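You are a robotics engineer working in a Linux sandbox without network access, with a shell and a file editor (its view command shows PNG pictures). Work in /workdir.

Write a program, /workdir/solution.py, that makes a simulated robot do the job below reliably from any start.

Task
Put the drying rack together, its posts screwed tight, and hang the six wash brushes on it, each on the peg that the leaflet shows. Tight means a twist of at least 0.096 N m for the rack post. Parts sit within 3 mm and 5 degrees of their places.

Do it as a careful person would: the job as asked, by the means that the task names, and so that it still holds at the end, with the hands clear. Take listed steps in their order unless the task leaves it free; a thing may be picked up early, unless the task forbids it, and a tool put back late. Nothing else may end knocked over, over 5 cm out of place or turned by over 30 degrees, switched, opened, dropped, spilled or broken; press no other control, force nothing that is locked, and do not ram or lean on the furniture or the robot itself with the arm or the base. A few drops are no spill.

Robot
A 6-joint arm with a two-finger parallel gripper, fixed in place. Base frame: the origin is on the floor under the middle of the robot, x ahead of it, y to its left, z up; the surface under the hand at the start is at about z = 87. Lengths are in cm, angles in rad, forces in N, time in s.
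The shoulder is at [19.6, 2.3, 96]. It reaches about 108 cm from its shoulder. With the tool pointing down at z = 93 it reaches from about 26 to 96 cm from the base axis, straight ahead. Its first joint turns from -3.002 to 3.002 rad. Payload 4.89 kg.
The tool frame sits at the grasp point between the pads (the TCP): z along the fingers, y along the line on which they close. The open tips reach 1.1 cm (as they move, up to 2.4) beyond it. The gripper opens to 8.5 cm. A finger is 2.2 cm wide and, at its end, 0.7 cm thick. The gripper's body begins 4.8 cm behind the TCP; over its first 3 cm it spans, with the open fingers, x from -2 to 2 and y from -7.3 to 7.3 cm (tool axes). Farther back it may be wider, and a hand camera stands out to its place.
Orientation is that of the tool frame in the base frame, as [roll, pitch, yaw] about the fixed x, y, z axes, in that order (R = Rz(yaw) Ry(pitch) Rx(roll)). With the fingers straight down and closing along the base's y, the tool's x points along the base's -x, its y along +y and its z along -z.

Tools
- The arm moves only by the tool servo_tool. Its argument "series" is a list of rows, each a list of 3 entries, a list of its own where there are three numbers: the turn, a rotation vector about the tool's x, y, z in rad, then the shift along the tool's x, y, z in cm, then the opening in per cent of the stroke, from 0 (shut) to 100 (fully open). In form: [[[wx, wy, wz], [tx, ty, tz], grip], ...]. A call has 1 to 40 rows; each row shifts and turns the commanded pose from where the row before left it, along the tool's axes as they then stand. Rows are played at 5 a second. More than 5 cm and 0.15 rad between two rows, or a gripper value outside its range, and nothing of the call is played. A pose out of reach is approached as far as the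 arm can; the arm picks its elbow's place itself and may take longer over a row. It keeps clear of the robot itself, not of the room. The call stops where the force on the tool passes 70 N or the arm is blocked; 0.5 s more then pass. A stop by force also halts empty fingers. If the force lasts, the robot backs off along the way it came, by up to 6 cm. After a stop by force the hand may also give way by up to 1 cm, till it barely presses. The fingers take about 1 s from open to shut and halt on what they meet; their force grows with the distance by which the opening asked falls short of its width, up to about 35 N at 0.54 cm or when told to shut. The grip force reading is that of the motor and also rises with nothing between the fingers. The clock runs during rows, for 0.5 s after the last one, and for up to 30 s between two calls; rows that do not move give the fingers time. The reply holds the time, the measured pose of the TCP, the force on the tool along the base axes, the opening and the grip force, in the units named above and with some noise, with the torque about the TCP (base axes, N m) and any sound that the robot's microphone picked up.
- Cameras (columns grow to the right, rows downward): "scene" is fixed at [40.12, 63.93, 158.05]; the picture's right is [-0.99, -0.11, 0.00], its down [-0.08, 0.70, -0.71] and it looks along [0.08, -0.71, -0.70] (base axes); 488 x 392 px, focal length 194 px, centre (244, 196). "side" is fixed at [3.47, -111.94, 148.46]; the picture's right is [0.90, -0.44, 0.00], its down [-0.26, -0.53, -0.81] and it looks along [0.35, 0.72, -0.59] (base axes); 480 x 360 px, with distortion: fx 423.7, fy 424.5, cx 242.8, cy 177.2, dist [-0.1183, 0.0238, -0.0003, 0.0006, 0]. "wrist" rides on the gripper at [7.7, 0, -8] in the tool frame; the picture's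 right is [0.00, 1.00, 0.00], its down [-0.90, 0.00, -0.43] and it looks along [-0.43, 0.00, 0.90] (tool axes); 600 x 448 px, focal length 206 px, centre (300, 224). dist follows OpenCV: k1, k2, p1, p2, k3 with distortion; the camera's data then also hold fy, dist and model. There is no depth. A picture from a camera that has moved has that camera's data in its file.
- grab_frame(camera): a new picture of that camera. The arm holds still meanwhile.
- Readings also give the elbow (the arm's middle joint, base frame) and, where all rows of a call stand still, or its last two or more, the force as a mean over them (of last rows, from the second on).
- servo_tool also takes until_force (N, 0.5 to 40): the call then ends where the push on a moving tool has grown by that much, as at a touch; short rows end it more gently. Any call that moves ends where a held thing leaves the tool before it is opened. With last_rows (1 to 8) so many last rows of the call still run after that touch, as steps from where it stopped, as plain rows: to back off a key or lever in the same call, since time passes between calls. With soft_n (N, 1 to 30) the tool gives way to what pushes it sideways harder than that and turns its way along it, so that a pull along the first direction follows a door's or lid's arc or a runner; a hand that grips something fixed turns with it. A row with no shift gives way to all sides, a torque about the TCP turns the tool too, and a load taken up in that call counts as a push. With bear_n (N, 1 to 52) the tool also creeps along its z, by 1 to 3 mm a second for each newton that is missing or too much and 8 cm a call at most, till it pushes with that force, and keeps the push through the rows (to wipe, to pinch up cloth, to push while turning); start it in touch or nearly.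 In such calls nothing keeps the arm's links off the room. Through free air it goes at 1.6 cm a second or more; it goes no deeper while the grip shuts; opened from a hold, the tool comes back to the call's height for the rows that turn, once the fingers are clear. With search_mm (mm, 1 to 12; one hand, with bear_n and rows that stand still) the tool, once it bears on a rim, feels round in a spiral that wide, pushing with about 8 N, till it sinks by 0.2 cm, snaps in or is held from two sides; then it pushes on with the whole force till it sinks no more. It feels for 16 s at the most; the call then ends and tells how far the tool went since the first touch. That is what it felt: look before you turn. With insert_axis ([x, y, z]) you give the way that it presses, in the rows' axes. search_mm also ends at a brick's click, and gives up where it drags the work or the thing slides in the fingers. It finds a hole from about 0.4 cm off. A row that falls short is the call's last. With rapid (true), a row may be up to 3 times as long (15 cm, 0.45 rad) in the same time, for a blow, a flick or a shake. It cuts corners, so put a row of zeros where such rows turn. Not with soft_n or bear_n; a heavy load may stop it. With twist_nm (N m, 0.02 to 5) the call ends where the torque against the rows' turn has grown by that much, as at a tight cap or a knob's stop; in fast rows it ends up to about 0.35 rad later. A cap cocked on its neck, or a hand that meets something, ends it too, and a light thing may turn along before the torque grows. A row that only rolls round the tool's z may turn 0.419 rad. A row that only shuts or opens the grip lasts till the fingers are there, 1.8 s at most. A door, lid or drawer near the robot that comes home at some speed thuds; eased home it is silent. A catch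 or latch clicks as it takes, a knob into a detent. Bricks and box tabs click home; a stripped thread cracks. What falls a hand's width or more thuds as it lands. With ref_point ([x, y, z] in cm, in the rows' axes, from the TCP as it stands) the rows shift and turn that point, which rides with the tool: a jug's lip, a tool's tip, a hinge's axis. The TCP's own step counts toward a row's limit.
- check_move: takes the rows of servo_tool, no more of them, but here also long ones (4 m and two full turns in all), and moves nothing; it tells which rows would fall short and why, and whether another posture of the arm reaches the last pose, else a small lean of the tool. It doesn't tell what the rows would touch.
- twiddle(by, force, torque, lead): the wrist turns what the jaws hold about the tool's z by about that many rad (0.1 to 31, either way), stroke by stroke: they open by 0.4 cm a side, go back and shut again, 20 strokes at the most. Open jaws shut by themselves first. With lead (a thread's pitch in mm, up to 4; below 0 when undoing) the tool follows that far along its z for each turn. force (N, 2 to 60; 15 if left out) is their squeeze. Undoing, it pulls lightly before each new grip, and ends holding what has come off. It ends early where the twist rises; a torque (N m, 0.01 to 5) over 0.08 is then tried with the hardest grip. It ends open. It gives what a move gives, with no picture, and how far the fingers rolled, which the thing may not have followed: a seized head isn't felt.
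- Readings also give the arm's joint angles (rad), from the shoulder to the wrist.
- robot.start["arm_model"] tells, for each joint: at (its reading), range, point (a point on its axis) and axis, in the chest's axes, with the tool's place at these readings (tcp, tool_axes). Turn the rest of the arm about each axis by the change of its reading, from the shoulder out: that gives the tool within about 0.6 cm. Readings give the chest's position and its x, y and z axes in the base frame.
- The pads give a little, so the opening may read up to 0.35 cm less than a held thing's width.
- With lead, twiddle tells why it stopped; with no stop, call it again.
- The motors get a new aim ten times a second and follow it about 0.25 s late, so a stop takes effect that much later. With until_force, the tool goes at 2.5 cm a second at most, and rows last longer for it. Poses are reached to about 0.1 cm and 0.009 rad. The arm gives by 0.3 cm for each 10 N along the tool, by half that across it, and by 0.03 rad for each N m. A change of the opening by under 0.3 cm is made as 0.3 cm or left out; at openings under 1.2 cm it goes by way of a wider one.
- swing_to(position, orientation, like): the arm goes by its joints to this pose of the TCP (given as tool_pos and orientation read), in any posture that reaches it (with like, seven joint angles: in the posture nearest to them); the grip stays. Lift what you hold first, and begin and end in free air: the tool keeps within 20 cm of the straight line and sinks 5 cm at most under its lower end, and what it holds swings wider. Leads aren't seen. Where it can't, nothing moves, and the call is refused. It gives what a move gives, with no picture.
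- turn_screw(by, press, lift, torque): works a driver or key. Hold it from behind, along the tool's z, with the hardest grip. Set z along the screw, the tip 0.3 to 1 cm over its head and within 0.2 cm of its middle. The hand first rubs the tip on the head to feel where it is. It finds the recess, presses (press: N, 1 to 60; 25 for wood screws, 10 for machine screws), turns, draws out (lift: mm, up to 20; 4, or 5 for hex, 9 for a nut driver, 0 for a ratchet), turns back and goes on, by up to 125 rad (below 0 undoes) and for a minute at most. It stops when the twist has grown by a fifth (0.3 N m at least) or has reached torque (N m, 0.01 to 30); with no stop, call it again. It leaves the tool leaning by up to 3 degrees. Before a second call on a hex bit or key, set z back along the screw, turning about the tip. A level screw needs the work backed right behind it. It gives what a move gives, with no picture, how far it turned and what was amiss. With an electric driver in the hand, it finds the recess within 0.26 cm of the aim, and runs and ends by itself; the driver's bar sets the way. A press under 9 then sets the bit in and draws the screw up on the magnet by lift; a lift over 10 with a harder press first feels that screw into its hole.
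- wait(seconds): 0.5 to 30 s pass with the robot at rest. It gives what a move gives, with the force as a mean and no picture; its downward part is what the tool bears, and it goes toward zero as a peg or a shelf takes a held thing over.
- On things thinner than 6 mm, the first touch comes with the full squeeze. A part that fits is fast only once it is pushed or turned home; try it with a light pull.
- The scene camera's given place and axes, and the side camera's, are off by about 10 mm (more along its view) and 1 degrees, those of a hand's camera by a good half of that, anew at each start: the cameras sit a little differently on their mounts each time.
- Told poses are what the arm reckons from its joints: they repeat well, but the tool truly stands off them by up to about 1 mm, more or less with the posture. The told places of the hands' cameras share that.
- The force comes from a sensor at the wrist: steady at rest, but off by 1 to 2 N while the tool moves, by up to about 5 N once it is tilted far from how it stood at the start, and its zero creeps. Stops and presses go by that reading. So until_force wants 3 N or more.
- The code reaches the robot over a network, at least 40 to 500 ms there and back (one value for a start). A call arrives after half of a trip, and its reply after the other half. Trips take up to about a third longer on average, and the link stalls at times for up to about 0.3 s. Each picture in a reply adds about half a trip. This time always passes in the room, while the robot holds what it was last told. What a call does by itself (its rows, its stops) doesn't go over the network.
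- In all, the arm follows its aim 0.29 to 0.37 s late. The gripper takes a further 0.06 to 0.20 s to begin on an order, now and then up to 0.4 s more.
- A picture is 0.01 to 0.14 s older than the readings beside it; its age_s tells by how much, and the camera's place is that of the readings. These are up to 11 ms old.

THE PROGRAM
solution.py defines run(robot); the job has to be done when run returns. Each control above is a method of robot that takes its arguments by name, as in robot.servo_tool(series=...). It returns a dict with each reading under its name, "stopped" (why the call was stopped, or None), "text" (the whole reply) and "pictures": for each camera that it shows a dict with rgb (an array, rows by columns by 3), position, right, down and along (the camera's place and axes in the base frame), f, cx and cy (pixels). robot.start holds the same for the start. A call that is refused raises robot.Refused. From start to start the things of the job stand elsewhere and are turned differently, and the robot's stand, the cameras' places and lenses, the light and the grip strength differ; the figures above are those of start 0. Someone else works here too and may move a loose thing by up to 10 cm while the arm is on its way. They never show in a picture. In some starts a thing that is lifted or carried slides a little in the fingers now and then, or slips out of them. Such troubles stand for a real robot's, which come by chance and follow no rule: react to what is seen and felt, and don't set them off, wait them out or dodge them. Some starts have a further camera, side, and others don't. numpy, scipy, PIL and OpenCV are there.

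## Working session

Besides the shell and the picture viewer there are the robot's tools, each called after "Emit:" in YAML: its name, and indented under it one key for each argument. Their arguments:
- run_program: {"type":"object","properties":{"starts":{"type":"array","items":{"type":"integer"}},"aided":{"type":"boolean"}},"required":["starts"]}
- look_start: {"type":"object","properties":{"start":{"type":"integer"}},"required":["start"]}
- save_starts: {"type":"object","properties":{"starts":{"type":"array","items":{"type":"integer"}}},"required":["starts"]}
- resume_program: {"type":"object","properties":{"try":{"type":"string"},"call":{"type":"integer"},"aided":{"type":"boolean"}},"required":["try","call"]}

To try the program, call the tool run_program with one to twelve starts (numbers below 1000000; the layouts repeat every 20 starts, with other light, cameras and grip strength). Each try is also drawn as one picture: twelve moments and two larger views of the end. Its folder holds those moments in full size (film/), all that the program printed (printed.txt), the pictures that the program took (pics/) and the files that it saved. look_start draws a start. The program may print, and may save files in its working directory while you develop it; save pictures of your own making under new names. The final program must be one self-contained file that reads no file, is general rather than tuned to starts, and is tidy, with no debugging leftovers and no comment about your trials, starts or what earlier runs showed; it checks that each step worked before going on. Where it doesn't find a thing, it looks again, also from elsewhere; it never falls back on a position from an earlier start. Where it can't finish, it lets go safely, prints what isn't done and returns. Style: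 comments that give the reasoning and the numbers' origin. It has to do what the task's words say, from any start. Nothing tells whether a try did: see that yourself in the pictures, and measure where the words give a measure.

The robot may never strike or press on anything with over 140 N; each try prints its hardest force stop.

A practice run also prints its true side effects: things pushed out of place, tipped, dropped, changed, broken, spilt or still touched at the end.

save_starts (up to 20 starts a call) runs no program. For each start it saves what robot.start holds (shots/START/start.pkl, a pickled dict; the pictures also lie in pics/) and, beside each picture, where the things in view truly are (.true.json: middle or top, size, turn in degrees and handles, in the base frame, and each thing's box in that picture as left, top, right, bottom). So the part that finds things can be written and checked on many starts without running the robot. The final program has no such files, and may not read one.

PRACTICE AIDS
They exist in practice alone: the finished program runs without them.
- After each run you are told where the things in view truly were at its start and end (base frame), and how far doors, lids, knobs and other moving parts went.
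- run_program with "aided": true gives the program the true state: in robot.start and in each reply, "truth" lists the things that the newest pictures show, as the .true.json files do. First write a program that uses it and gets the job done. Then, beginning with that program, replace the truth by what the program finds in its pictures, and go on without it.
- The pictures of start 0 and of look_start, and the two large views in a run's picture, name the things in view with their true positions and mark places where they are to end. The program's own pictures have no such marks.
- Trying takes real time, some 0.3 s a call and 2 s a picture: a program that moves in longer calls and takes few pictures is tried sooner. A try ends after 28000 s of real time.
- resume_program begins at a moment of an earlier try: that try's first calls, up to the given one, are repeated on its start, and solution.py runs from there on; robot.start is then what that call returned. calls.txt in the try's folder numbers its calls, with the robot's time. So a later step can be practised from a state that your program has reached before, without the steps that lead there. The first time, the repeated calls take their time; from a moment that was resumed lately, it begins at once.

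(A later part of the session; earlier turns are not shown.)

View /workdir/my/x.png

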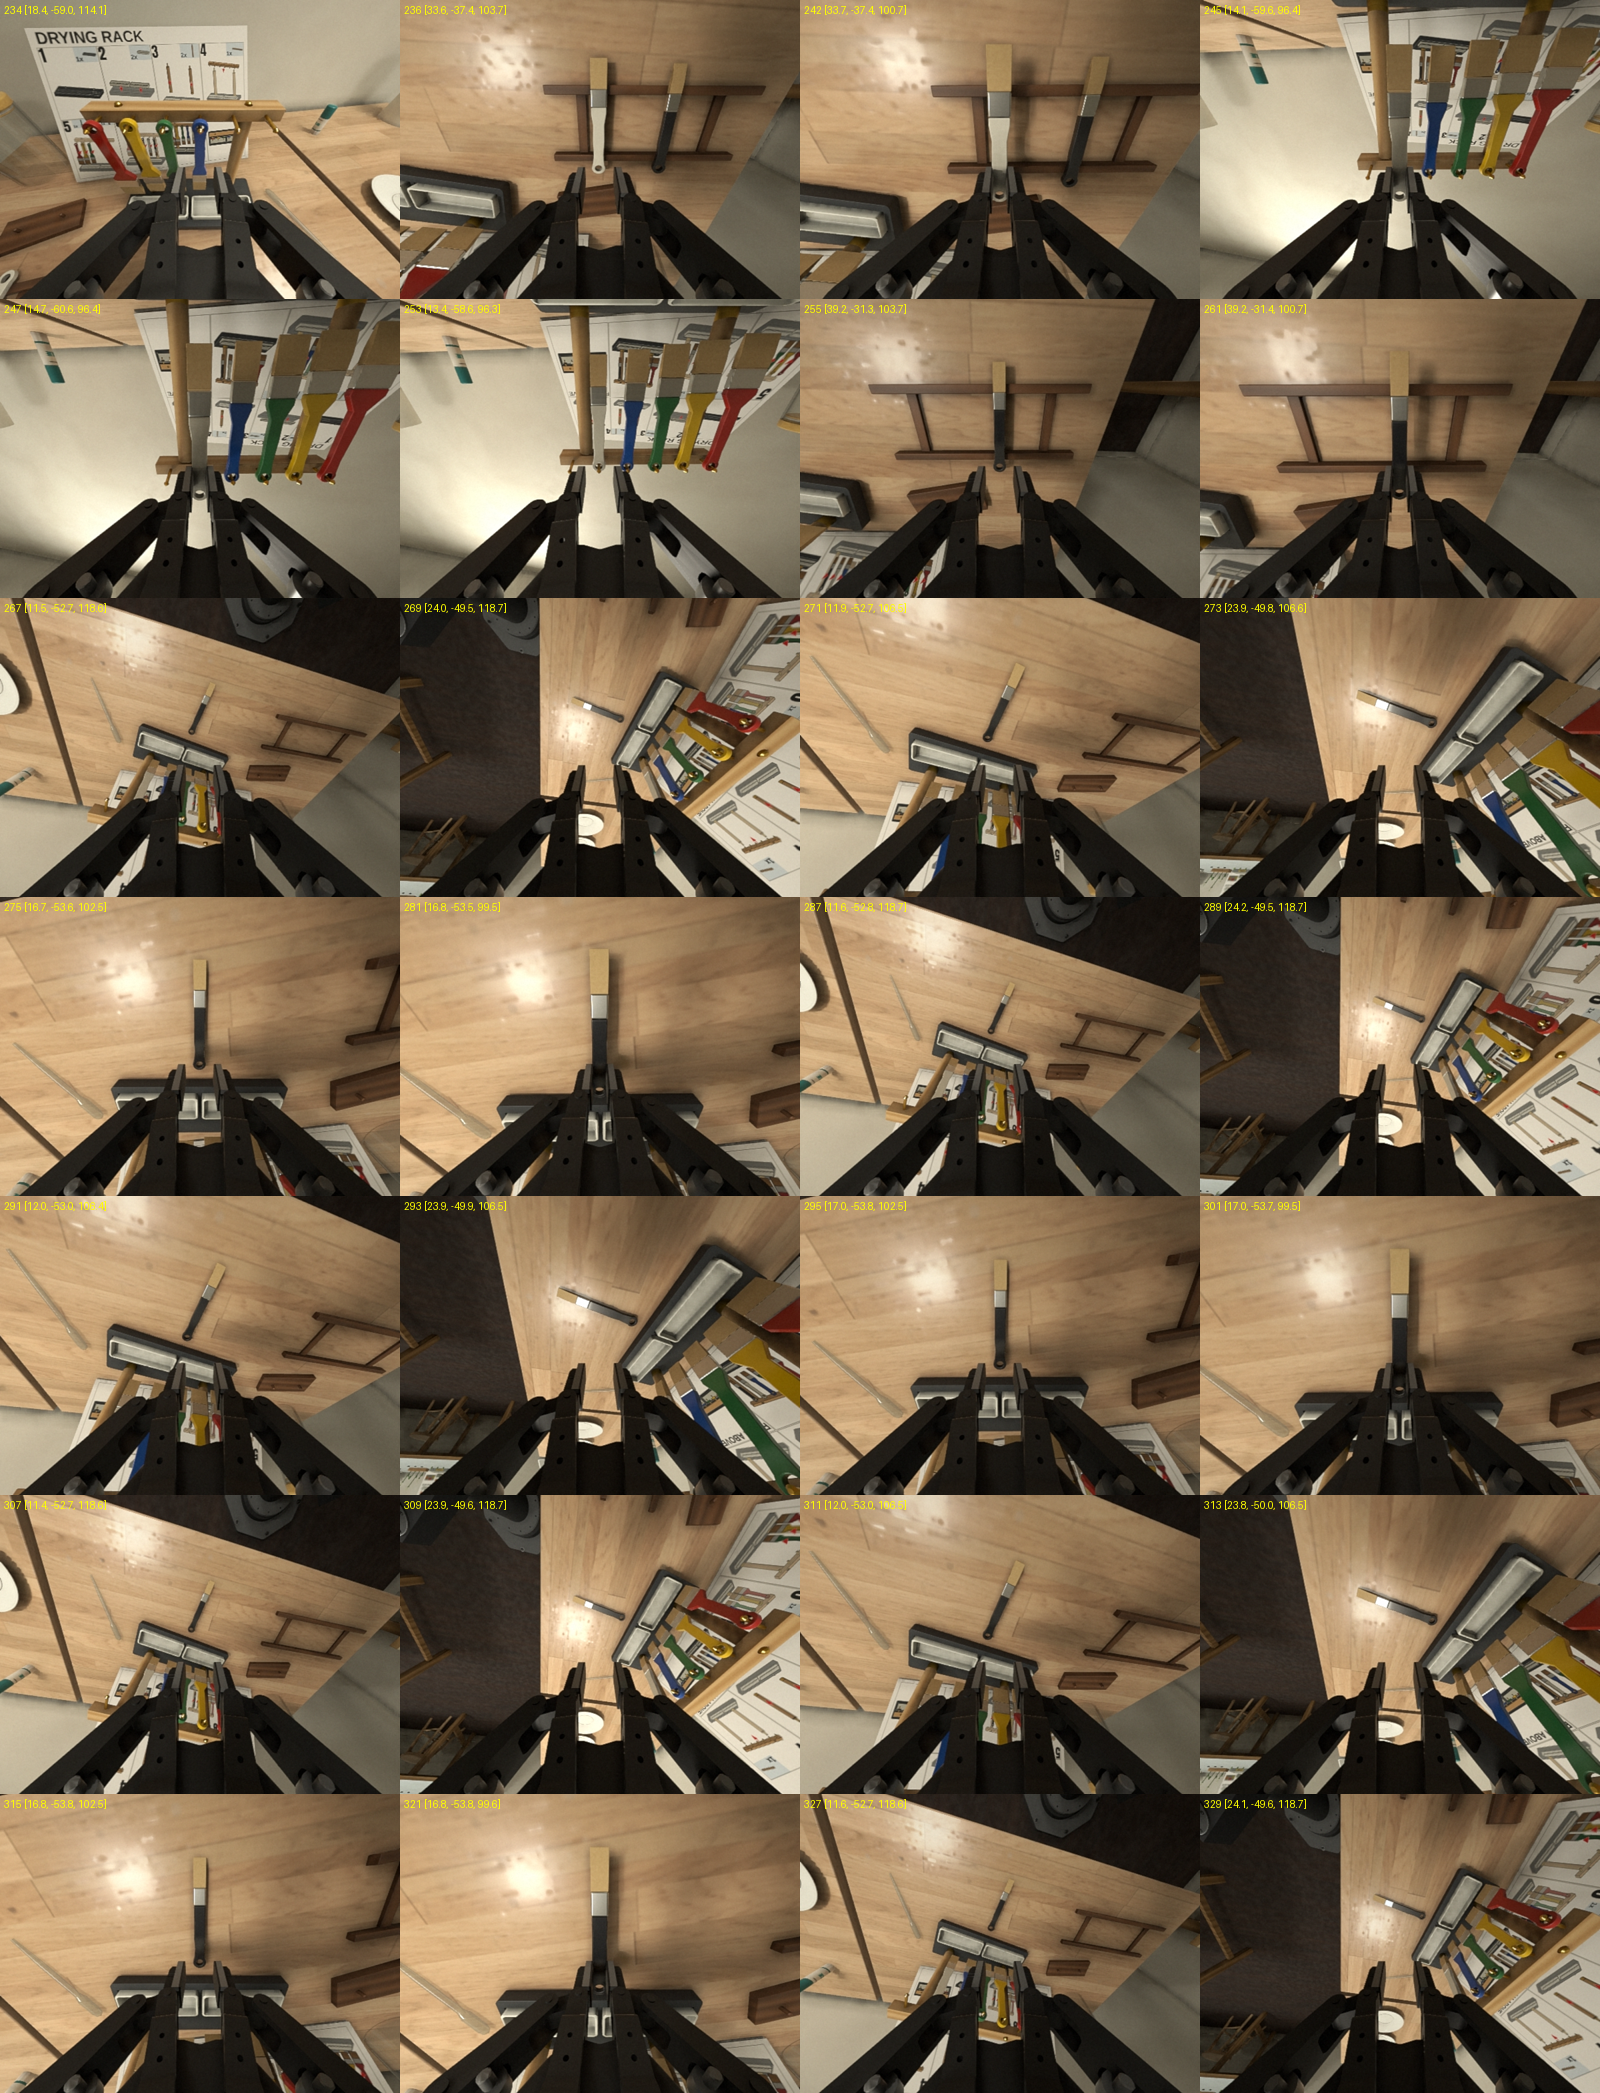

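```bash
cd /workdir && wc -l src/{a_geom,b_arm,c_vision,c_search,d_parts,e_room,f_bench,g_job}.py && sed -n 1,330p src/g_job.py
```

```text
    95 src/a_geom.py
   180 src/b_arm.py
   401 src/c_vision.py
   126 src/c_search.py
   186 src/d_parts.py
   128 src/e_room.py
   421 src/f_bench.py
   670 src/g_job.py
  2207 total


# ---------------------------------------------------------------------------------------------
# Handling: taking a thing, bringing it to its seat, and letting go.
# ---------------------------------------------------------------------------------------------
class Handler(Bench):
    """A berth is a list of poses that a thing is to go through, the last being its seat."""

    def drawn_back(self, T, distance):
        """The pose drawn back along the fingers. Where the arm is too short for that, the hand leans."""
        back = T @ shift(z=-distance)
        for away in (0.0, 0.1, 0.2):
            leaning = pose(back[:3, 3]) @ self.outward(back[:3, 3], away) @ pose(turn=back[:3, :3])
            q = self.arm.chain.joints(leaning)
            if q is not None and q[2] > 0.4:
                break
        return leaning

    def free_grips(self, thing, T, grips):
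        """The grips that the hand can take on a thing at T; tight ones come last."""
        grips = [grip for grip in grips if (T @ grip.T)[2, 2] < -0.6]  # from above, within 53 degrees
        rooms = {width: self.room(thing, width=width, loaded=False) for width in {grip.opening for grip in grips}}
        gaps = [min(rooms[grip.opening].gap(T @ grip.T, self.drawn_back(T @ grip.T, grip.clear)), 0.4)
                for grip in grips]
        return [grips[k] for k in np.argsort(np.negative(gaps), kind="stable") if gaps[k] > 0.12]

    def rough_grips(self, thing):
        """Grips from above, all along a flat thing, however it lies."""
        part, frame, grips = thing.part, level(0, 0, self.table, heading(thing.T)), []
        places = part.edges.place
        for along, deep in itertools.product(part.middle[0] + 1.9 * np.array([0, 1, -1, 2, -2, 3, -3]), (True, False)):
            piece = apply(inv(frame) @ thing.T, places[np.abs(places[:, 0] - along) < 1.1])  # what the pads cover
            if np.abs(along - part.middle[0]) < np.ptp(places[:, 0]) / 2 - 0.8:
                (x, y, z), (_, width, height) = (piece.min(0) + piece.max(0)) / 2, np.ptp(piece, axis=0)
                tips = (x, y, max(z - 0.25 - deep * min(height / 2, 1.0), 0.13))
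                grips += [Grip(tips, width, round(width + 1.2, 1), lean, flip, frame=inv(thing.T) @ frame, rough=True)
                          for lean in (*LEANS, 0.7, -0.7) for flip in FLIPS]
        return grips

    def berth_for(self, thing, grip, hold, berths, reserve=0.0):
        """The first of the berths at which the hand has room to bring the thing and to draw back."""
        room = self.room(thing, width=grip.opening, loaded=False)
        room.reserve = reserve
        for k, berth in enumerate(berths):
            hands = [T @ hold for T in berth]
            if room.gap(*hands, self.drawn_back(hands[-1], grip.clear)) > reserve:
                return k
        return None

    def serving(self, thing, grips, berths):
        """The grips that serve at a berth; first those that leave play for a slide in the fingers."""
        return (grip for reserve in (0.1, 0.02) for grip in grips
                if self.berth_for(thing, grip, grip.T, berths, reserve) is not None)

    def approach(self, T, grips):
        """Bring the open hand before a thing at T, for the first of these grips that a way leads to."""
        for grip in grips:
            if abs(self.arm.width - grip.opening) > 0.25:
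                self.arm.fingers(grip.opening)
            way = self.way_to(self.drawn_back(T @ grip.T, grip.clear))
            if way:
                self.arm.go(*way)
                return grip
        return None

    def take(self, thing, berths, grips=None):
        self.shut_hand(thing, self.reach(thing, berths, grips))

    def reach(self, thing, berths, grips=None):
        """Put the open fingers round a thing, after a last close look, and return the grip that
        they are set for: if possible one that serves at a berth."""
        name, free = thing.part.name, self.free_grips(thing, thing.T, grips or thing.part.grips)
        rough = self.free_grips(thing, thing.T, self.rough_grips(thing)) if thing in self.flat else []
        choice = [grip for kind in (self.serving(thing, free, berths), free, rough)
                  for grip in sorted(kind, key=thing.tried.count)]
        choice.sort(key=lambda grip: sum(norm(grip.place - place) < 1.1 for place in thing.missed))
        grip = self.approach(thing.T, choice)
        if grip is None:
            thing.lost = True
            self.drag_clear(thing)
            raise Trouble("the fingers can't get at the %s as it lay" % name)
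        thing.tried.append(grip)  # a further try takes another grip, and so has another view
        view = self.snap()
        found = self.measure(thing, thing.T, [view], IN_PLANE)
        if not found.good:  # the height of a thing that fell is known only to 0.2 cm
            found = self.measure(thing, thing.T, [view], (0.4, 0.15, 0.01, 0.04))
        if not found.good:
            thing.lost = True
            raise Trouble("the %s is not where it was" % name)
        self.settle(thing, found.T)
        at = thing.T @ grip.T
        thing.missed.append(grip.place)
        if self.room(thing, width=grip.opening).gap(at) < 0.05:
            raise Trouble("the %s lies too close to something for this grip" % name)
        thing.lost, thing.tight = True, False  # until it is in the hand: a failed grip may shift it
        self.arm.go(self.drawn_back(at, grip.clear - 1.0), stride=1.0)
        if self.arm.feel(at, 6.0, stride=0.5) and apart(self.arm.T, at) > 0.3:
            raise Trouble("the fingers met something %.1f cm before the %s" % (apart(self.arm.T, at), name))
        return grip

    def drag_clear(self, thing):
        """Draw a lying thing sideways, away from what it lies against, with the finger tips resting
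        on it. A post rolls under them and goes half as far, so they start as far back as they can."""
        part, along = thing.part, thing.T[:3, np.argmax(thing.part.size)]
        if thing is self.base or abs(along[2]) > 0.5:
            return
        top = apply(thing.T, part.edges.place)[:, 2].max() + tip_reach(self.arm.fingers(1.4))
        room, side = self.room(thing), unit(np.cross(along, Z))
        away = max((side, -side), key=lambda way: room.distances(
            frame_points(part.blocks(pose(1.5 * way) @ thing.T)))[1:].min())
        for back, flip in itertools.product((0.7, 0.0), FLIPS):
            at = pose(np.r_[thing.middle[:2], top] - back * away) @ hand_turn(bearing(away) + flip)
            drag = pose((1.8 + 2 * back) * away)
            way = room.gap(at, drag @ at) > -0.05 and self.way_to(raised(at, 1.5))
            if way:
                self.arm.go(*way)
                self.arm.feel(raised(at, self.table + tip_reach(1.4) - top), 4.0)
                pressed = raised(self.arm.T, -0.15)
                self.arm.play(self.arm.route([pressed, drag @ pressed], stride=0.15), settle=3)
                return self.lift(3.0)

    def shut_hand(self, thing, grip):
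        width = self.arm.fingers(grip.shut)
        if grip.rough and width > 0.3:
            grip.width = width
        if abs(width - grip.width) > 0.35:
            self.arm.fingers(grip.opening)
            raise Trouble("the fingers shut to %.1f cm on the %s" % (width, thing.part.name))
        self.held, self.grip, self.hold = thing, grip, inv(thing.T) @ self.arm.T
        thing.lost, thing.seat, thing.missed = False, None, []

    def lift(self, height):
        self.arm.go(raised(self.arm.aim, height), stride=0.7)

    def lift_off(self, height):
        """Lift the held thing off its place. It can slide in the fingers and stay behind, on its pin
        or among its neighbours, so before it is carried it is looked at, and lifted by what it lacks."""
        def lowest():
            return apply(self.held.T, self.held.part.edges.place)[:, 2].min()

        wanted = lowest() + height
        self.lift(height)
        if self.arm.force[2] < -6.0:  # the base weighs 10 N, any other part under 1 N
            self.set_straight_down()
            self.base.lost = True
            raise Trouble("the base came up with it")
        for _ in range(0 if self.grip.rough else 3):
            self.regard_held(self.snap())
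            if lowest() > wanted - 0.5:
                break
            self.lift(wanted - lowest())

    def hold_lost(self):
        """Whether the held thing is gone. The pads' give makes a held thing read up to 0.35 cm narrower."""
        return self.arm.emptied or self.arm.width < self.grip.width - 0.35

    def open_hand(self):
        self.held.T, self.held.lost, self.held = self.arm.T @ inv(self.hold), True, None
        self.arm.fingers(self.grip.opening)

    def let_go(self):
        self.open_hand()
        self.arm.go(self.drawn_back(self.arm.aim, self.grip.clear), stride=1.0)

    def regard_held(self, view):
        """See how the thing sits in the fingers: it can slide along the pads and turn between them.
        So near the camera a long slide is beyond one fit's reach, and is tried step by step downward."""
        if self.hold_lost():
            raise Trouble("it slipped out of the fingers")
        T, pads = view.hand @ inv(self.hold), self.hold @ shift(z=1.5)
        guesses = [(T, (0.15, 0.06, 0.05, 0.006, 0.015, 0.01))]
        guesses += [(raised(T, -drop), (0.25, 0.08, 0.3, 0.01, 0.025, 0.02)) for drop in np.arange(0.2, 3, 0.5)]
        guesses += [(T, (far, 0.1, far, 0.015, 0.2 * far, 0.02)) for far in (0.5, 1.2, 2.5)]
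        found = self.follow(self.held, [view], guesses, pads)
        if not found.good:  # its heavy end may have swung down
            guesses += [(raised(T @ pads @ spin(Y, angle) @ inv(pads), -drop), (0.4, 0.2, 0.4, 0.04, 0.08, 0.04))
                        for angle in (0.15, -0.15, 0.3, -0.3, 0.45, -0.45) for drop in (0.0, 0.5)]
            found = self.follow(self.held, [view], guesses, pads)
        if found.score < 0.4:
            name = self.held.part.name
            self.set_down()
            raise Trouble("the %s can't be made out in the fingers" % name)
        self.held.T, self.hold = found.T, inv(found.T) @ view.hand

    def regard_host(self, host, views):
        """See where the base or the rail is now. True if it is seen."""
        base, rail = self.base, self.rail
        if host is base:
            found = self.follow(base, views, [(base.T, (far, 0, 0, 0.08 * far)) for far in (0.08, 0.3, 1.0)])
            if found.good:
                self.settle(base, found.T)
            return found.good
        # The whole rack tells where its rail is, even if the fingers hide that. The rail itself
        # tells how far the brushes have tipped it: it can go the whole way at one touch.
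        rack = self.measure(base, base.T, views, (0.2, 0.2, 0.1, 0.004, 0.004, 0.01), RAIL_SEAT)
        guesses = [(rack.T @ rail.seat, (0.03, 0.03, 0.02, 0.02, 0.001, 0.002))]
        guesses += [(rack.T @ tipped_seat(tip), (0.03, 0.06, 0.12, 0.02, 0.001, 0.002))
                    for tip in np.linspace(0, RAIL_PLAY, 3)]
        found = self.follow(rail, views, guesses, SHOULDER_FRONT)
        if rack.good or found.good:
            rail.T = found.T
            rail.seat = tipped_seat(np.clip(step_between(rack.T @ RAIL_SEAT, found.T)[3], 0, RAIL_PLAY))
        return rack.good or found.good

    def bring(self, thing, host, seats, stand_offs, lift, low_over=None, **pace):
        """Bring a thing to the last stand-off before one of its seats on the host, and return that
        seat. At each stand-off one view shows both the thing and the host, so that the errors of
        the camera and of the arm cancel."""
        def berths():
            return [[host.T @ shift(*offset) @ seat for offset in [*stand_offs, (0, 0, 0)]] for seat in seats]

        if not self.held:
            self.take(thing, berths())
            self.lift_off(lift)
        k = None if self.grip.rough else self.berth_for(thing, self.grip, self.hold, berths())
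        if k is None:
            self.set_down(lambda T: any(self.serving(thing, self.free_grips(thing, T, thing.part.grips), berths())))
            raise Trouble("the %s has to be taken another way" % thing.part.name)
        if low_over is not None and (self.arm.T @ inv(self.hold))[2, 3] < self.table + 6:
            # Carry it low over the table, and raise it only in front of the rack.
            via = self.base.T @ low_over @ self.hold
            if self.room().gap(via) > 0.5 and self.way_to(via):
                self.travel(via)
        last = len(stand_offs) - 1
        for stage in [*range(last + 1), last, last]:
            self.travel(berths()[k][stage] @ self.hold, **pace)
            view = self.snap()
            self.regard_held(view)
            # A hand on its side, as it stands a fallen post up, sees too little of the base to doubt it.
            if not self.regard_host(host, [view]) and (host is self.rail or lean(view.hand @ DOWN) < 0.9):
                self.base.lost = True
                raise Trouble("the %s is not where it was" % host.part.name)
            error = step_between(berths()[k][stage], thing.T)
            if stage == last and norm(error[:3]) < 0.25 and norm(error[3:]) < 0.03:
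                break
        self.arm.go(berths()[k][last] @ self.hold, stride=0.5)
        # The arm's least turn, 0.009 rad, moves a post's foot by 0.13 cm: make up for it by a shift.
        for _ in range(2):
            error = np.array(stand_offs[last]) - self.offset(host, seats[k])
            if norm(error) > 0.07:
                self.arm.go(pose(host.T[:3, :3] @ error) @ self.arm.aim)
        return seats[k]

    def offset(self, host, seat):
        """Where the held thing is, from its seat, in the host's axes."""
        return (inv(host.T) @ self.arm.T @ inv(self.hold))[:3, 3] - seat[:3, 3]

    def lower(self, seat, enough):
        """Lower the held thing onto its seat on the base, by feel. If it stops higher than `enough`
        it bears on a rim: then rub it round in small circles till it drops in, or take it up again."""
        start, high = self.arm.aim, self.offset(self.base, seat)[2]
        bottom = raised(start, -high - 0.5)
        for radius in (0.0, 0.2, 0.35, 0.5):  # friction takes 0.1 cm off each
            if radius:
                pressed = raised(start, self.arm.T[2, 3] - start[2, 3] - 0.17)  # the arm gives this much at 5 N
                self.arm.play([shift(x, y) @ pressed for x, y in circle(0, 0, radius)[::2]] + [pressed])
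            self.arm.feel(bottom, 9.0, stride=0.2)
            high = self.offset(self.base, seat)[2]
            if high < enough:
                return
        self.arm.go(start, stride=0.5)
        raise Trouble("the %s stopped %.1f cm over its seat" % (self.held.part.name, high))

    def set_straight_down(self):
        """Lower the held thing onto whatever lies below it, till that has its weight, and let go."""
        self.arm.feel(raised(self.arm.aim, self.table - self.arm.aim[2, 3]), 4.0 + max(-self.arm.force[2], 0))
        self.let_go()

    def set_down(self, serves=lambda T: True):
        """Lay the held thing on a free patch of table, if possible in a pose that serves."""
        if self.held is self.base:  # too heavy to be carried about in a doubtful grip
            return self.set_straight_down()
        part, rough, room = self.held.part, self.grip.rough, self.room(width=self.grip.opening)
        poses = [level(x, y, 0, yaw + np.pi / 2) @ pose(-apply(rest, part.middle) * (1, 1, 0)) @ rest
                 for rest in (part.rests[0], np.eye(4)) for y in (-13, -17, -10, -20, -1)
                 for x in (0, -5, 5, -10, 10) for yaw in ROUND]
        # Other people's things lie to the right of the patch where the parts were laid out.
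        poses = [self.desk @ T for T in poses if apply(T, part.edges.place)[:, 0].max() < 13.5]
        rolled = spin(X, np.arctan2(*self.held.T[2, 1:3]) if rough else 0.0)  # the fingers stay upright
        hands = [(T, room.grounded(T @ rolled @ self.hold, self.table + 0.1)) for T in poses]
        gaps = [room.gap(hand, raised(hand, 3), hand @ shift(z=-5)) * (hand[2, 2] < -0.6) for _, hand in hands]
        ample = 3.0 if rough else 1.2  # half of it will do, if need be
        roomy = [hands[k] for k in np.argsort(np.less(gaps, ample), kind="stable") if gaps[k] > ample / 2]
        for _, hand in itertools.chain((pair for pair in roomy if serves(pair[0])), roomy):
            way = self.way_to(raised(hand, 3))
            if way:
                self.arm.go(*way)
                self.arm.feel(raised(hand, -1.5), 4.0)
                return self.ease_over() if rough and self.arm.width < part.size[2] + 0.3 else self.let_go()
        raise Trouble("there is no room to lay the %s down" % part.name)

    def ease_over(self):
        """Let go of a thing that stands on edge, and tip it onto its flat side with one finger.
        That finger rises as it pushes, or the thing would only slide along."""
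        thing = self.held
        self.open_hand()
        start = self.room().grounded(self.arm.aim, self.table + thing.part.size[2] + 0.15)
        push = (self.grip.opening / 2 + thing.part.size[2] + 0.3) * (0.4 * Z - unit(thing.T[:3, 2] * (1, 1, 0)))
        self.arm.go(start, pose(push) @ start, pose(push + 4 * Z) @ start, stride=0.4)

    def recover(self):
        """After trouble: note if the held thing is gone, and bring empty fingers clear."""
        self.arm.aim = self.arm.T.copy()
        if self.held and self.hold_lost():
            self.open_hand()
        room, back = self.room(), self.drawn_back(self.arm.aim, 5.0)
        if not self.held and room.gap(self.arm.aim) < 1.0 and room.gaps(back)[0] is not None:
            self.arm.play(self.arm.route([back], stride=1.0))

    def empty_hand(self):
        """Put down what the hand still holds: on a free patch, or else on whatever lies below it."""
        try:
            if self.held:
                self.set_down()
        except Trouble:
            self.recover()
            if self.held:
                self.set_straight_down()


# ---------------------------------------------------------------------------------------------
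# The job.
# ---------------------------------------------------------------------------------------------
TWIST = 0.15  # N m: the task's 0.096 and half as much again, for the noise of the wrist's sensor
CARRY = 2.6  # cm: the base just passes over the loose parts, and can't tip or fall far


class Job(Handler):
    def know(self, thing):
        """Make sure of the base's place, and of this thing's."""
```

```bash
cd /workdir && cat runs/093_start577/printed.txt 2>/dev/null || ls runs | tail -30
```

```text
black brush: the black brush has to be taken another way
black brush: the black brush has to be taken another way
black brush: the black brush has to be taken another way
black brush: the black brush has to be taken another way
black brush: the black brush has to be taken another way
black brush: it slipped out of the fingers
black brush: the black brush has to be taken another way
black brush: the black brush has to be taken another way
black brush: the black brush has to be taken another way
black brush: the black brush has to be taken another way
black brush: the black brush has to be taken another way
black brush: the black brush has to be taken another way
black brush: the black brush has to be taken another way
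The rack is built, and the brushes hang on it.
```

```bash
cd /workdir && sed -n 330,670p src/g_job.py
```

```text
        """Make sure of the base's place, and of this thing's."""
        for one in (self.base, thing):
            if one.lost:
                self.find(one)

    def seated(self, thing, seat):
        """Whether a thing, where it was last seen, is within the task's 3 mm of a seat on the base."""
        if thing.seat is None and thing is not self.held and not thing.lost:
            if thing.part.astray(thing.T, self.base.T @ seat) < 0.3:
                thing.seat = seat
        return thing.seat is not None

    def confirm(self, thing, seat, views, doubt=IN_PLANE):
        """Check in these views that a thing that was just let go is on its seat on the base."""
        self.settle(thing, self.base.T @ seat)  # there it would hide some of the base
        stands = self.regard_host(self.base, views)
        found = self.measure(thing, self.base.T @ seat, views, doubt)
        thing.T, thing.lost = found.T, not found.good
        if not self.seated(thing, seat):
            thing.lost, self.base.lost = True, not stands
            raise Trouble("the %s is not seen in its place" % thing.part.name)

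    # The base.

    def shortfall(self, T):
        """By how much the farther stud of a base at T is out of reach for a hand that points down
        and brings the post."""
        chain = self.arm.chain
        far = max(norm(apply(T, (*stud, 0))[:2] - chain.foot[:2]) for stud in STUDS)
        return far - chain.radius(self.table + STUD_TOP + 1.0 + POST.grips[0].T[2, 3])

    def workable(self, T):
        """Whether, with the base at T, the hand would get at the dishes and the rail, and then,
        with the rack built, at the brushes."""
        def grips(thing):
            return self.free_grips(thing, thing.T, thing.part.grips)

        places = [thing.T for thing in self.things]
        self.settle(self.base, T)
        fine = all(thing.seat is not None or thing.lost or len(grips(thing)) > 3 for thing in (*self.dishes, self.rail))
        for thing, seat in zip((*self.dishes, *self.posts, self.rail), (*DISH_SEATS, *POST_SEATS, RAIL_SEAT)):
            thing.T = T @ seat
        fine = fine and all(brush.lost or any(self.serving(brush, grips(brush), [[self.rail.T @ seat]]))
                            for brush, seat in zip(self.brushes, BRUSH_SEATS))
        for thing, place in zip(self.things, places):
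            thing.T = place
        return fine

    def best_stand(self, sliding, space=2.2):
        """The nearest place for the base where it faces the front, leaves space for the fingers
        round the other things, and has its studs in reach. If it is to slide, the way must be free."""
        now, room = inv(self.desk) @ self.base.T, self.room(self.base, loaded=False)

        def gap(T):
            return room.distances(frame_points(BASE.blocks(self.desk @ T)[:1]))[3:].min()

        def cost(T):
            return (apart(T, now) + 10 * abs(np.sin(heading(T) - heading(now)))
                    + 20 * max(self.shortfall(self.desk @ T) + 0.6, 0) + 6 * max(space - gap(T), 0))

        def free(T):
            between = [now @ nudge(step_between(now, T) * s) for s in np.linspace(0, 1, 8)[1:-1]] if sliding else []
            return gap(T) > 0.7 and all(gap(step) > min(0.7, gap(now)) - 0.1 for step in between)

        # Other people's things lie to the right. And the leaflet may stand askew by a quarter: so
        # the more to the left, the more to the front.
        stands = [level(x, y, 0, yaw) for x in np.arange(-10, 1.0) for y in np.arange(-14, 0.1, 0.5)
                  for yaw in np.arange(-6, 7) * 0.1 if y <= -0.25 * abs(x) - 12.2 * abs(yaw) - 0.4]
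        stands.sort(key=cost)
        fine = (T for T in stands if free(T) and self.workable(self.desk @ T))
        return self.desk @ next(itertools.chain(fine, filter(free, stands)), np.eye(4))

    def take_base(self, goal):
        """The base's weight hangs 1.1 cm behind the pads' middle at best, and turns it out of a weak
        grip unless the fingers stand on the recesses' floors and against their back walls. So they
        feel for the floors, and then go 0.3 cm farther than the walls are, which pushes the base along."""
        base = self.base
        grip = self.reach(base, [[raised(goal, CARRY), goal]])
        self.arm.feel(raised(self.arm.aim, -0.6), 3.0, stride=0.1)
        self.arm.go(pose(0.55 * base.T[:3, 1]) @ self.arm.T, stride=0.2)
        base.T = base.T @ shift(y=0.25)
        self.shut_hand(base, grip)

    def turn_base(self):
        """The brushes can't be hung from the leaflet's side, so the recesses must face the front."""
        base = self.base
        self.know(base)
        flat, facing = base.T[2, 3] < self.table + 0.35, base.T[:3, 1] @ self.desk[:3, 1] > 0.94
        if (flat and facing and not self.held) or any(dish.seat is not None for dish in self.dishes):
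            return
        for dish, (x, _) in zip(self.dishes, RECESSES):
            if dish.lost and not flat:  # then that is what it lies on
                dish.T = self.on_table(base.T) @ shift(x)
        goal = self.best_stand(False)
        if not self.held:
            self.take_base(goal)
        # It is turned in front of its place, clear of the leaflet, the way round that the wrist allows.
        start, front = self.on_table(self.arm.T @ inv(self.hold)), apply(self.desk, (0, -7.5, 0))
        yaws = [heading(T @ inv(self.hold)) for T in self.arm.way(start @ self.hold, goal @ self.hold, 30, 0.6)]
        turn = [level(*front, yaw) for yaw in [heading(start), *yaws]]
        # It sags in the fingers by up to 0.04 rad a stage, which the next stage makes good. If it tips by
        # more, its edge would sweep the dishes along; and it soon will if it has slid down by 0.3 cm.
        for T in [start, (start + turn[0]) / 2, *turn, (turn[-1] + goal) / 2, goal]:
            self.arm.go(raised(T, CARRY) @ self.hold, stride=1.0, swing=0.08)
            self.regard_held(self.snap())
            if lean(base.T) > 0.1 or self.hold[2, 3] - tip_reach(self.grip.width) > RECESS_FLOOR + 0.3:
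                self.set_straight_down()
                raise Trouble("it slid in the fingers")
        self.set_straight_down()
        self.confirm_base()

    def draw_base(self):
        """Slide the base, with its dishes, nearer if a stud is out of reach."""
        base = self.base
        for _ in range(3):
            self.know(base)
            if self.shortfall(base.T) < 0.5 or any(post.tight for post in self.posts):
                return
            goal = self.best_stand(True)
            if self.shortfall(goal) > self.shortfall(base.T) - 0.5:
                return
            self.slide_base(goal)

    def slide_base(self, goal):
        self.take(self.base, [[goal]], FILLED_BASE_GRIPS)
        try:
            self.arm.feel(goal @ self.hold, 30.0, stride=0.5)
        finally:
            self.let_go()
        self.confirm_base()

    def confirm_base(self):
        base = self.base
        self.settle(base, self.on_table(base.T))
        if not self.regard_host(base, self.look(base.middle, 20, (0, 0.8, -0.8))):
            base.lost = True
            raise Trouble("the base is not where it was put")

    # The parts, in the leaflet's order.

    def put_dish(self, k):
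        dish, seat = self.dishes[k], DISH_SEATS[k]
        self.know(dish)
        if self.seated(dish, seat):
            return
        seats = sorted((seat, seat @ spin(Z, np.pi)), key=lambda T: -(self.base.T @ T)[:3, 0] @ dish.T[:3, 0])
        # Over its recess the dish hides that recess's ends, so the first look is from in front of it.
        self.lower(self.bring(dish, self.base, seats, [(0, -4.5, 2.0), (0, 0, 1.6)], 2.0), 0.3)
        self.let_go()
        self.confirm(dish, seat, [self.snap()])

    def put_post(self, k):
        post, seat = self.posts[k], POST_SEATS[k]
        self.know(post)
        if post.tight and self.seated(post, seat):
            return
        # If it has rolled between the base and the leaflet, it takes 5 cm to draw it out and grip it.
        x, y, z = apply(inv(self.base.T), post.middle)
        if abs(x) < 18 and 4 < y < 8 and z < BASE_TOP and not (self.held or self.free_grips(post, post.T, POST.grips)):
            self.slide_base(self.best_stand(True, 5.0))
        # Before it is screwed, the post rests 0.45 cm over its seat; on top of the stud, 1.25 cm.
        if self.held or POST.astray(post.T, self.base.T @ raised(seat, 0.3)) > 1.2:
            seats = [seat @ spin(Z, turn - np.pi / 2) for turn in ROUND]
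            # It is carried 5.7 cm over the table: should it slide by 2 cm, it still clears pins and studs.
            # And it goes at 4 cm a second: the slower it lands if it slips, the likelier it stays standing.
            self.lower(self.bring(post, self.base, seats, [(-1.5, 0, 3.7), (0, 0, 2.2)], 4.5, stride=0.8), 0.85)
            if lean(self.arm.T @ DOWN) > 0.04:
                self.let_go()
                raise Trouble("the post stands on its stud, and has to be taken from above")
        else:
            self.take(post, [], POST.grips[:len(ROUND)])
        self.screw(post, self.base.T @ seat)
        views = self.look(apply(post.T, (0, 0, 10)), 24, (0.5, -0.5, 0, 1.0, -1.0), -0.6)
        self.confirm(post, seat, views, (0.4, 0, 0, 0))

    def screw(self, post, stud):
        """Centre the hand over the stud, and turn the post that it holds there until it is tight."""
        post.T, post.lost, self.held = stud, True, None
        self.arm.fingers(2.8)
        self.arm.go(level(*stud[:2, 3], self.arm.aim[2, 3], heading(self.arm.aim)) @ DOWN, stride=0.5)
        for _ in range(2):  # the thread has four turns of 1 mm, and a call rolls three
            self.arm.adopt(self.robot.twiddle(by=31, force=25, torque=TWIST, lead=1.0))
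            post.tight = "torque asked" in self.arm.stopped
            if post.tight:
                break
        self.arm.fingers(3.6)
        self.arm.go(self.drawn_back(self.arm.aim, stud[2, 3] + POST_TOP + 3.8 - self.arm.aim[2, 3]), stride=1.0)
        if not post.tight:
            raise Trouble("the post does not come tight")

    def put_rail(self):
        rail, seat = self.rail, RAIL_SEAT
        self.know(rail)
        if self.seated(rail, seat):
            return
        self.bring(rail, self.base, [seat], [(0, -4.0, 2.8), (0, 0, 2.8)], 2.0, shift(0, -11, 2.5))
        self.lower(seat, 0.3)
        # The holes' play lets the brushes tip the rail by up to 5 degrees, unless it already bears
        # on the pins from behind. So draw it forward by that play, 0.13 cm, before letting go.
        here, forward = self.arm.T, pose(-0.15 * self.base.T[:3, 1])
        self.arm.go(raised(here, 0.25), forward @ raised(here, 0.25), forward @ raised(here, 0.03), stride=0.1)
        self.let_go()
        self.confirm(rail, seat, [self.snap()])

    def hang_brush(self, k):
        brush, rail, seat = self.brushes[k], self.rail, BRUSH_SEATS[k]
        hung = raised(seat, -EYE_PLAY)
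        self.know(brush)
        if brush.seat is not None:
            return
        if not self.held and apart(brush.T, rail.T @ hung) < 1.7:  # somewhere along its peg
            return self.square_brush(brush, hung, self.face_brush(brush, hung), 0.3)
        self.bring(brush, rail, [seat], [(0, -3.6, 0), (0, -2.5, 0)], 2.0, level(PEGS[k] / 2, -7.0, 3.0, np.pi / 2))
        start = self.arm.aim
        self.arm.feel(pose(-self.offset(rail, seat)[1] * rail.T[:3, 1]) @ start, 3.0, stride=0.2)
        if self.offset(rail, seat)[1] < -0.3:
            self.arm.go(start, stride=0.5)
            raise Trouble("the %s met the peg's knob" % brush.part.name)
        self.arm.go(raised(self.arm.aim, 0.07 - EYE_PLAY), stride=0.1)
        self.let_go()
        self.square_brush(brush, hung, self.grip, 0.2)

    def check_brush(self, k):
        """A brush that slips from the fingers can strike those that hang, so each gets a second look."""
        self.brushes[k].seat = None
        self.hang_brush(k)

    def face_brush(self, brush, seat):
        """Bring the open hand before a brush on its peg, and return the grip that it is ready for."""
        place = self.rail.T @ seat
        grip = self.approach(place, self.serving(brush, brush.part.grips, [[place]]))
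        if grip is None:
            raise Trouble("the hand can't get before the %s" % brush.part.name)
        return grip

    def regard_hung(self, brush, seat):
        """By how much a brush on its peg has slid to the front, and turned. As the peg fixes its
        height, a view from just before it tells these to 0.1 cm and 0.025 rad."""
        view = self.snap()
        self.settle(brush, self.rail.T @ seat)
        self.regard_host(self.rail, [view])
        place, doubts = self.rail.T @ seat, [(0.05, 0.06, 0.4, 0.1, 0.04, 0.02), (0.08, 0.08, 1.2, 0.3, 0.1, 0.04)]
        near, far = (self.measure(brush, place, [view], doubt, np.eye(4)) for doubt in doubts)
        found = far if far.score > near.score + 0.05 else near
        brush.T, brush.lost = found.T, not found.good
        if brush.lost:
            raise Trouble("the %s is not seen on its peg" % brush.part.name)
        return apply(inv(place) @ found.T, (-3, 0, 0))[2], step_between(place, found.T)[3]

    def square_brush(self, brush, seat, grip, slack):
        """If the brush before the hand has slid or turned on its peg, take it again, which turns it
        square, and move it most of the way back: the measure has its error, too."""
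        slid, turned = self.regard_hung(brush, seat)
        if lean(self.rail.T) > 0.04:  # about half of the task's 5 degrees
            self.level_rail()
            grip = self.face_brush(brush, seat)
            slid, turned = self.regard_hung(brush, seat)
        if abs(slid) > slack or abs(turned) > 0.07:
            here, there = (self.rail.T @ seat @ shift(z=share * slid) @ grip.T for share in (1.0, 0.2))
            self.arm.go(here, stride=0.7)
            self.shut_hand(brush, grip)
            self.arm.go(raised(here, 0.25), raised(there, 0.25), raised(there, 0.07), stride=0.1)
            self.let_go()
            slid, turned = self.regard_hung(brush, seat)
        if abs(slid) > 0.35 or abs(turned) > 0.09:
            raise Trouble("the %s does not hang square" % brush.part.name)
        brush.seat = RAIL_SEAT @ seat

    def level_rail(self):
        """With each touch of a brush the rail creeps back on the posts, and tips. Its lower edge is
        then hindmost, so a nudge from behind, with the side of the fingers, rights it."""
        tips, back = tip_reach(self.arm.fingers(1.4)), self.base.T[:3, 1]
        for x, side, tilt in itertools.product((0, -3.8, 3.8), (-np.pi / 2, np.pi / 2), (0, 0.3, -0.3)):
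            edge = self.base.T @ RAIL_SEAT @ shift(x, RAIL_HALF + 1.1, -0.4)  # a finger is 2.2 cm wide
            at = edge @ spin(Y, tilt) @ hand_turn(side) @ shift(z=-tips)
            behind = pose(1.5 * back) @ at
            way = self.room(self.rail).gap(at) > 0.5 and self.way_to(behind)
            if way:
                self.arm.go(*way)
                self.arm.feel(pose(-0.25 * back) @ at, 3.0, stride=0.1)
                self.arm.go(behind, stride=1.0)
                self.rail.T, self.rail.seat = self.base.T @ RAIL_SEAT, RAIL_SEAT
                return

    def inspect(self):
        """Look the rack over from two sides, with the hand well clear of it. What is not seen in
        its place is to be done again. The brushes hide the posts, but the rail vouches for those."""
        target = apply(self.base.T, (0, 0, 11))
        front = self.from_front(target)
        views = [view for side in (0.45, -0.45)
                 for view in self.look(target, 27, front + side * np.array([1, 0.5, 1.6, 0]), -0.6)]
        self.regard_host(self.base, views)
        for thing in self.things:
            if thing.seat is not None and not (thing in self.posts and self.rail.seat is not None):
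                fits = [self.measure(thing, thing.T, [view], (0.3, 0.2, 0.03, 0.03)) for view in views]
                there = [found.good and thing.part.astray(found.T, thing.T) < 0.8 for found in fits if found.count > 60]
                if there and not any(there):
                    thing.seat, thing.lost = None, True

    def attempt(self, name, step, *details):
        """Try a step until it works. Each try begins with what is known by then."""
        for count in range(10):
            try:
                if count:
                    self.recover()
                if count % 4 == 3:
                    self.empty_hand()  # to take the thing afresh, in another way
                step(*details)
                return True
            except (Trouble, self.robot.Refused, ValueError) as trouble:  # the last: a fit with nothing to go by
                print("%s: %s" % (name, trouble))
                if isinstance(trouble, Missing):
                    break
        return False

    def assemble(self):
        """Go through the leaflet's steps. Only a brush can be left out without harm to the rest."""
        frame = [("turn the base", self.turn_base), ("left dish", self.put_dish, 0), ("right dish", self.put_dish, 1),
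                 ("draw the base near", self.draw_base), ("right post", self.put_post, 1),
                 ("left post", self.put_post, 0), ("rail", self.put_rail)]
        brushes = [(part.name, self.hang_brush, k) for k, part in enumerate(BRUSHES)]
        for step in frame + brushes + [(name, self.check_brush, k) for name, _, k in brushes[::-1]]:
            if not self.attempt(*step):
                self.attempt("let go", self.empty_hand)
                if step in frame:
                    return

    def work(self):
        parts = [*self.dishes, *self.posts, self.rail, *self.brushes]
        if self.attempt("find the desk", self.find_desk) and self.attempt("survey", self.survey):
            for _ in range(3):
                self.assemble()
                self.attempt("inspect", self.inspect)
                if all(thing.seat is not None for thing in parts):
                    break
        missing = [thing.part.name for thing in parts if thing.seat is None]
        print("Not in place: %s." % ", ".join(missing) if missing else "The rack is built, and the brushes hang on it.")


def run(robot):
    Job(robot).work()
```

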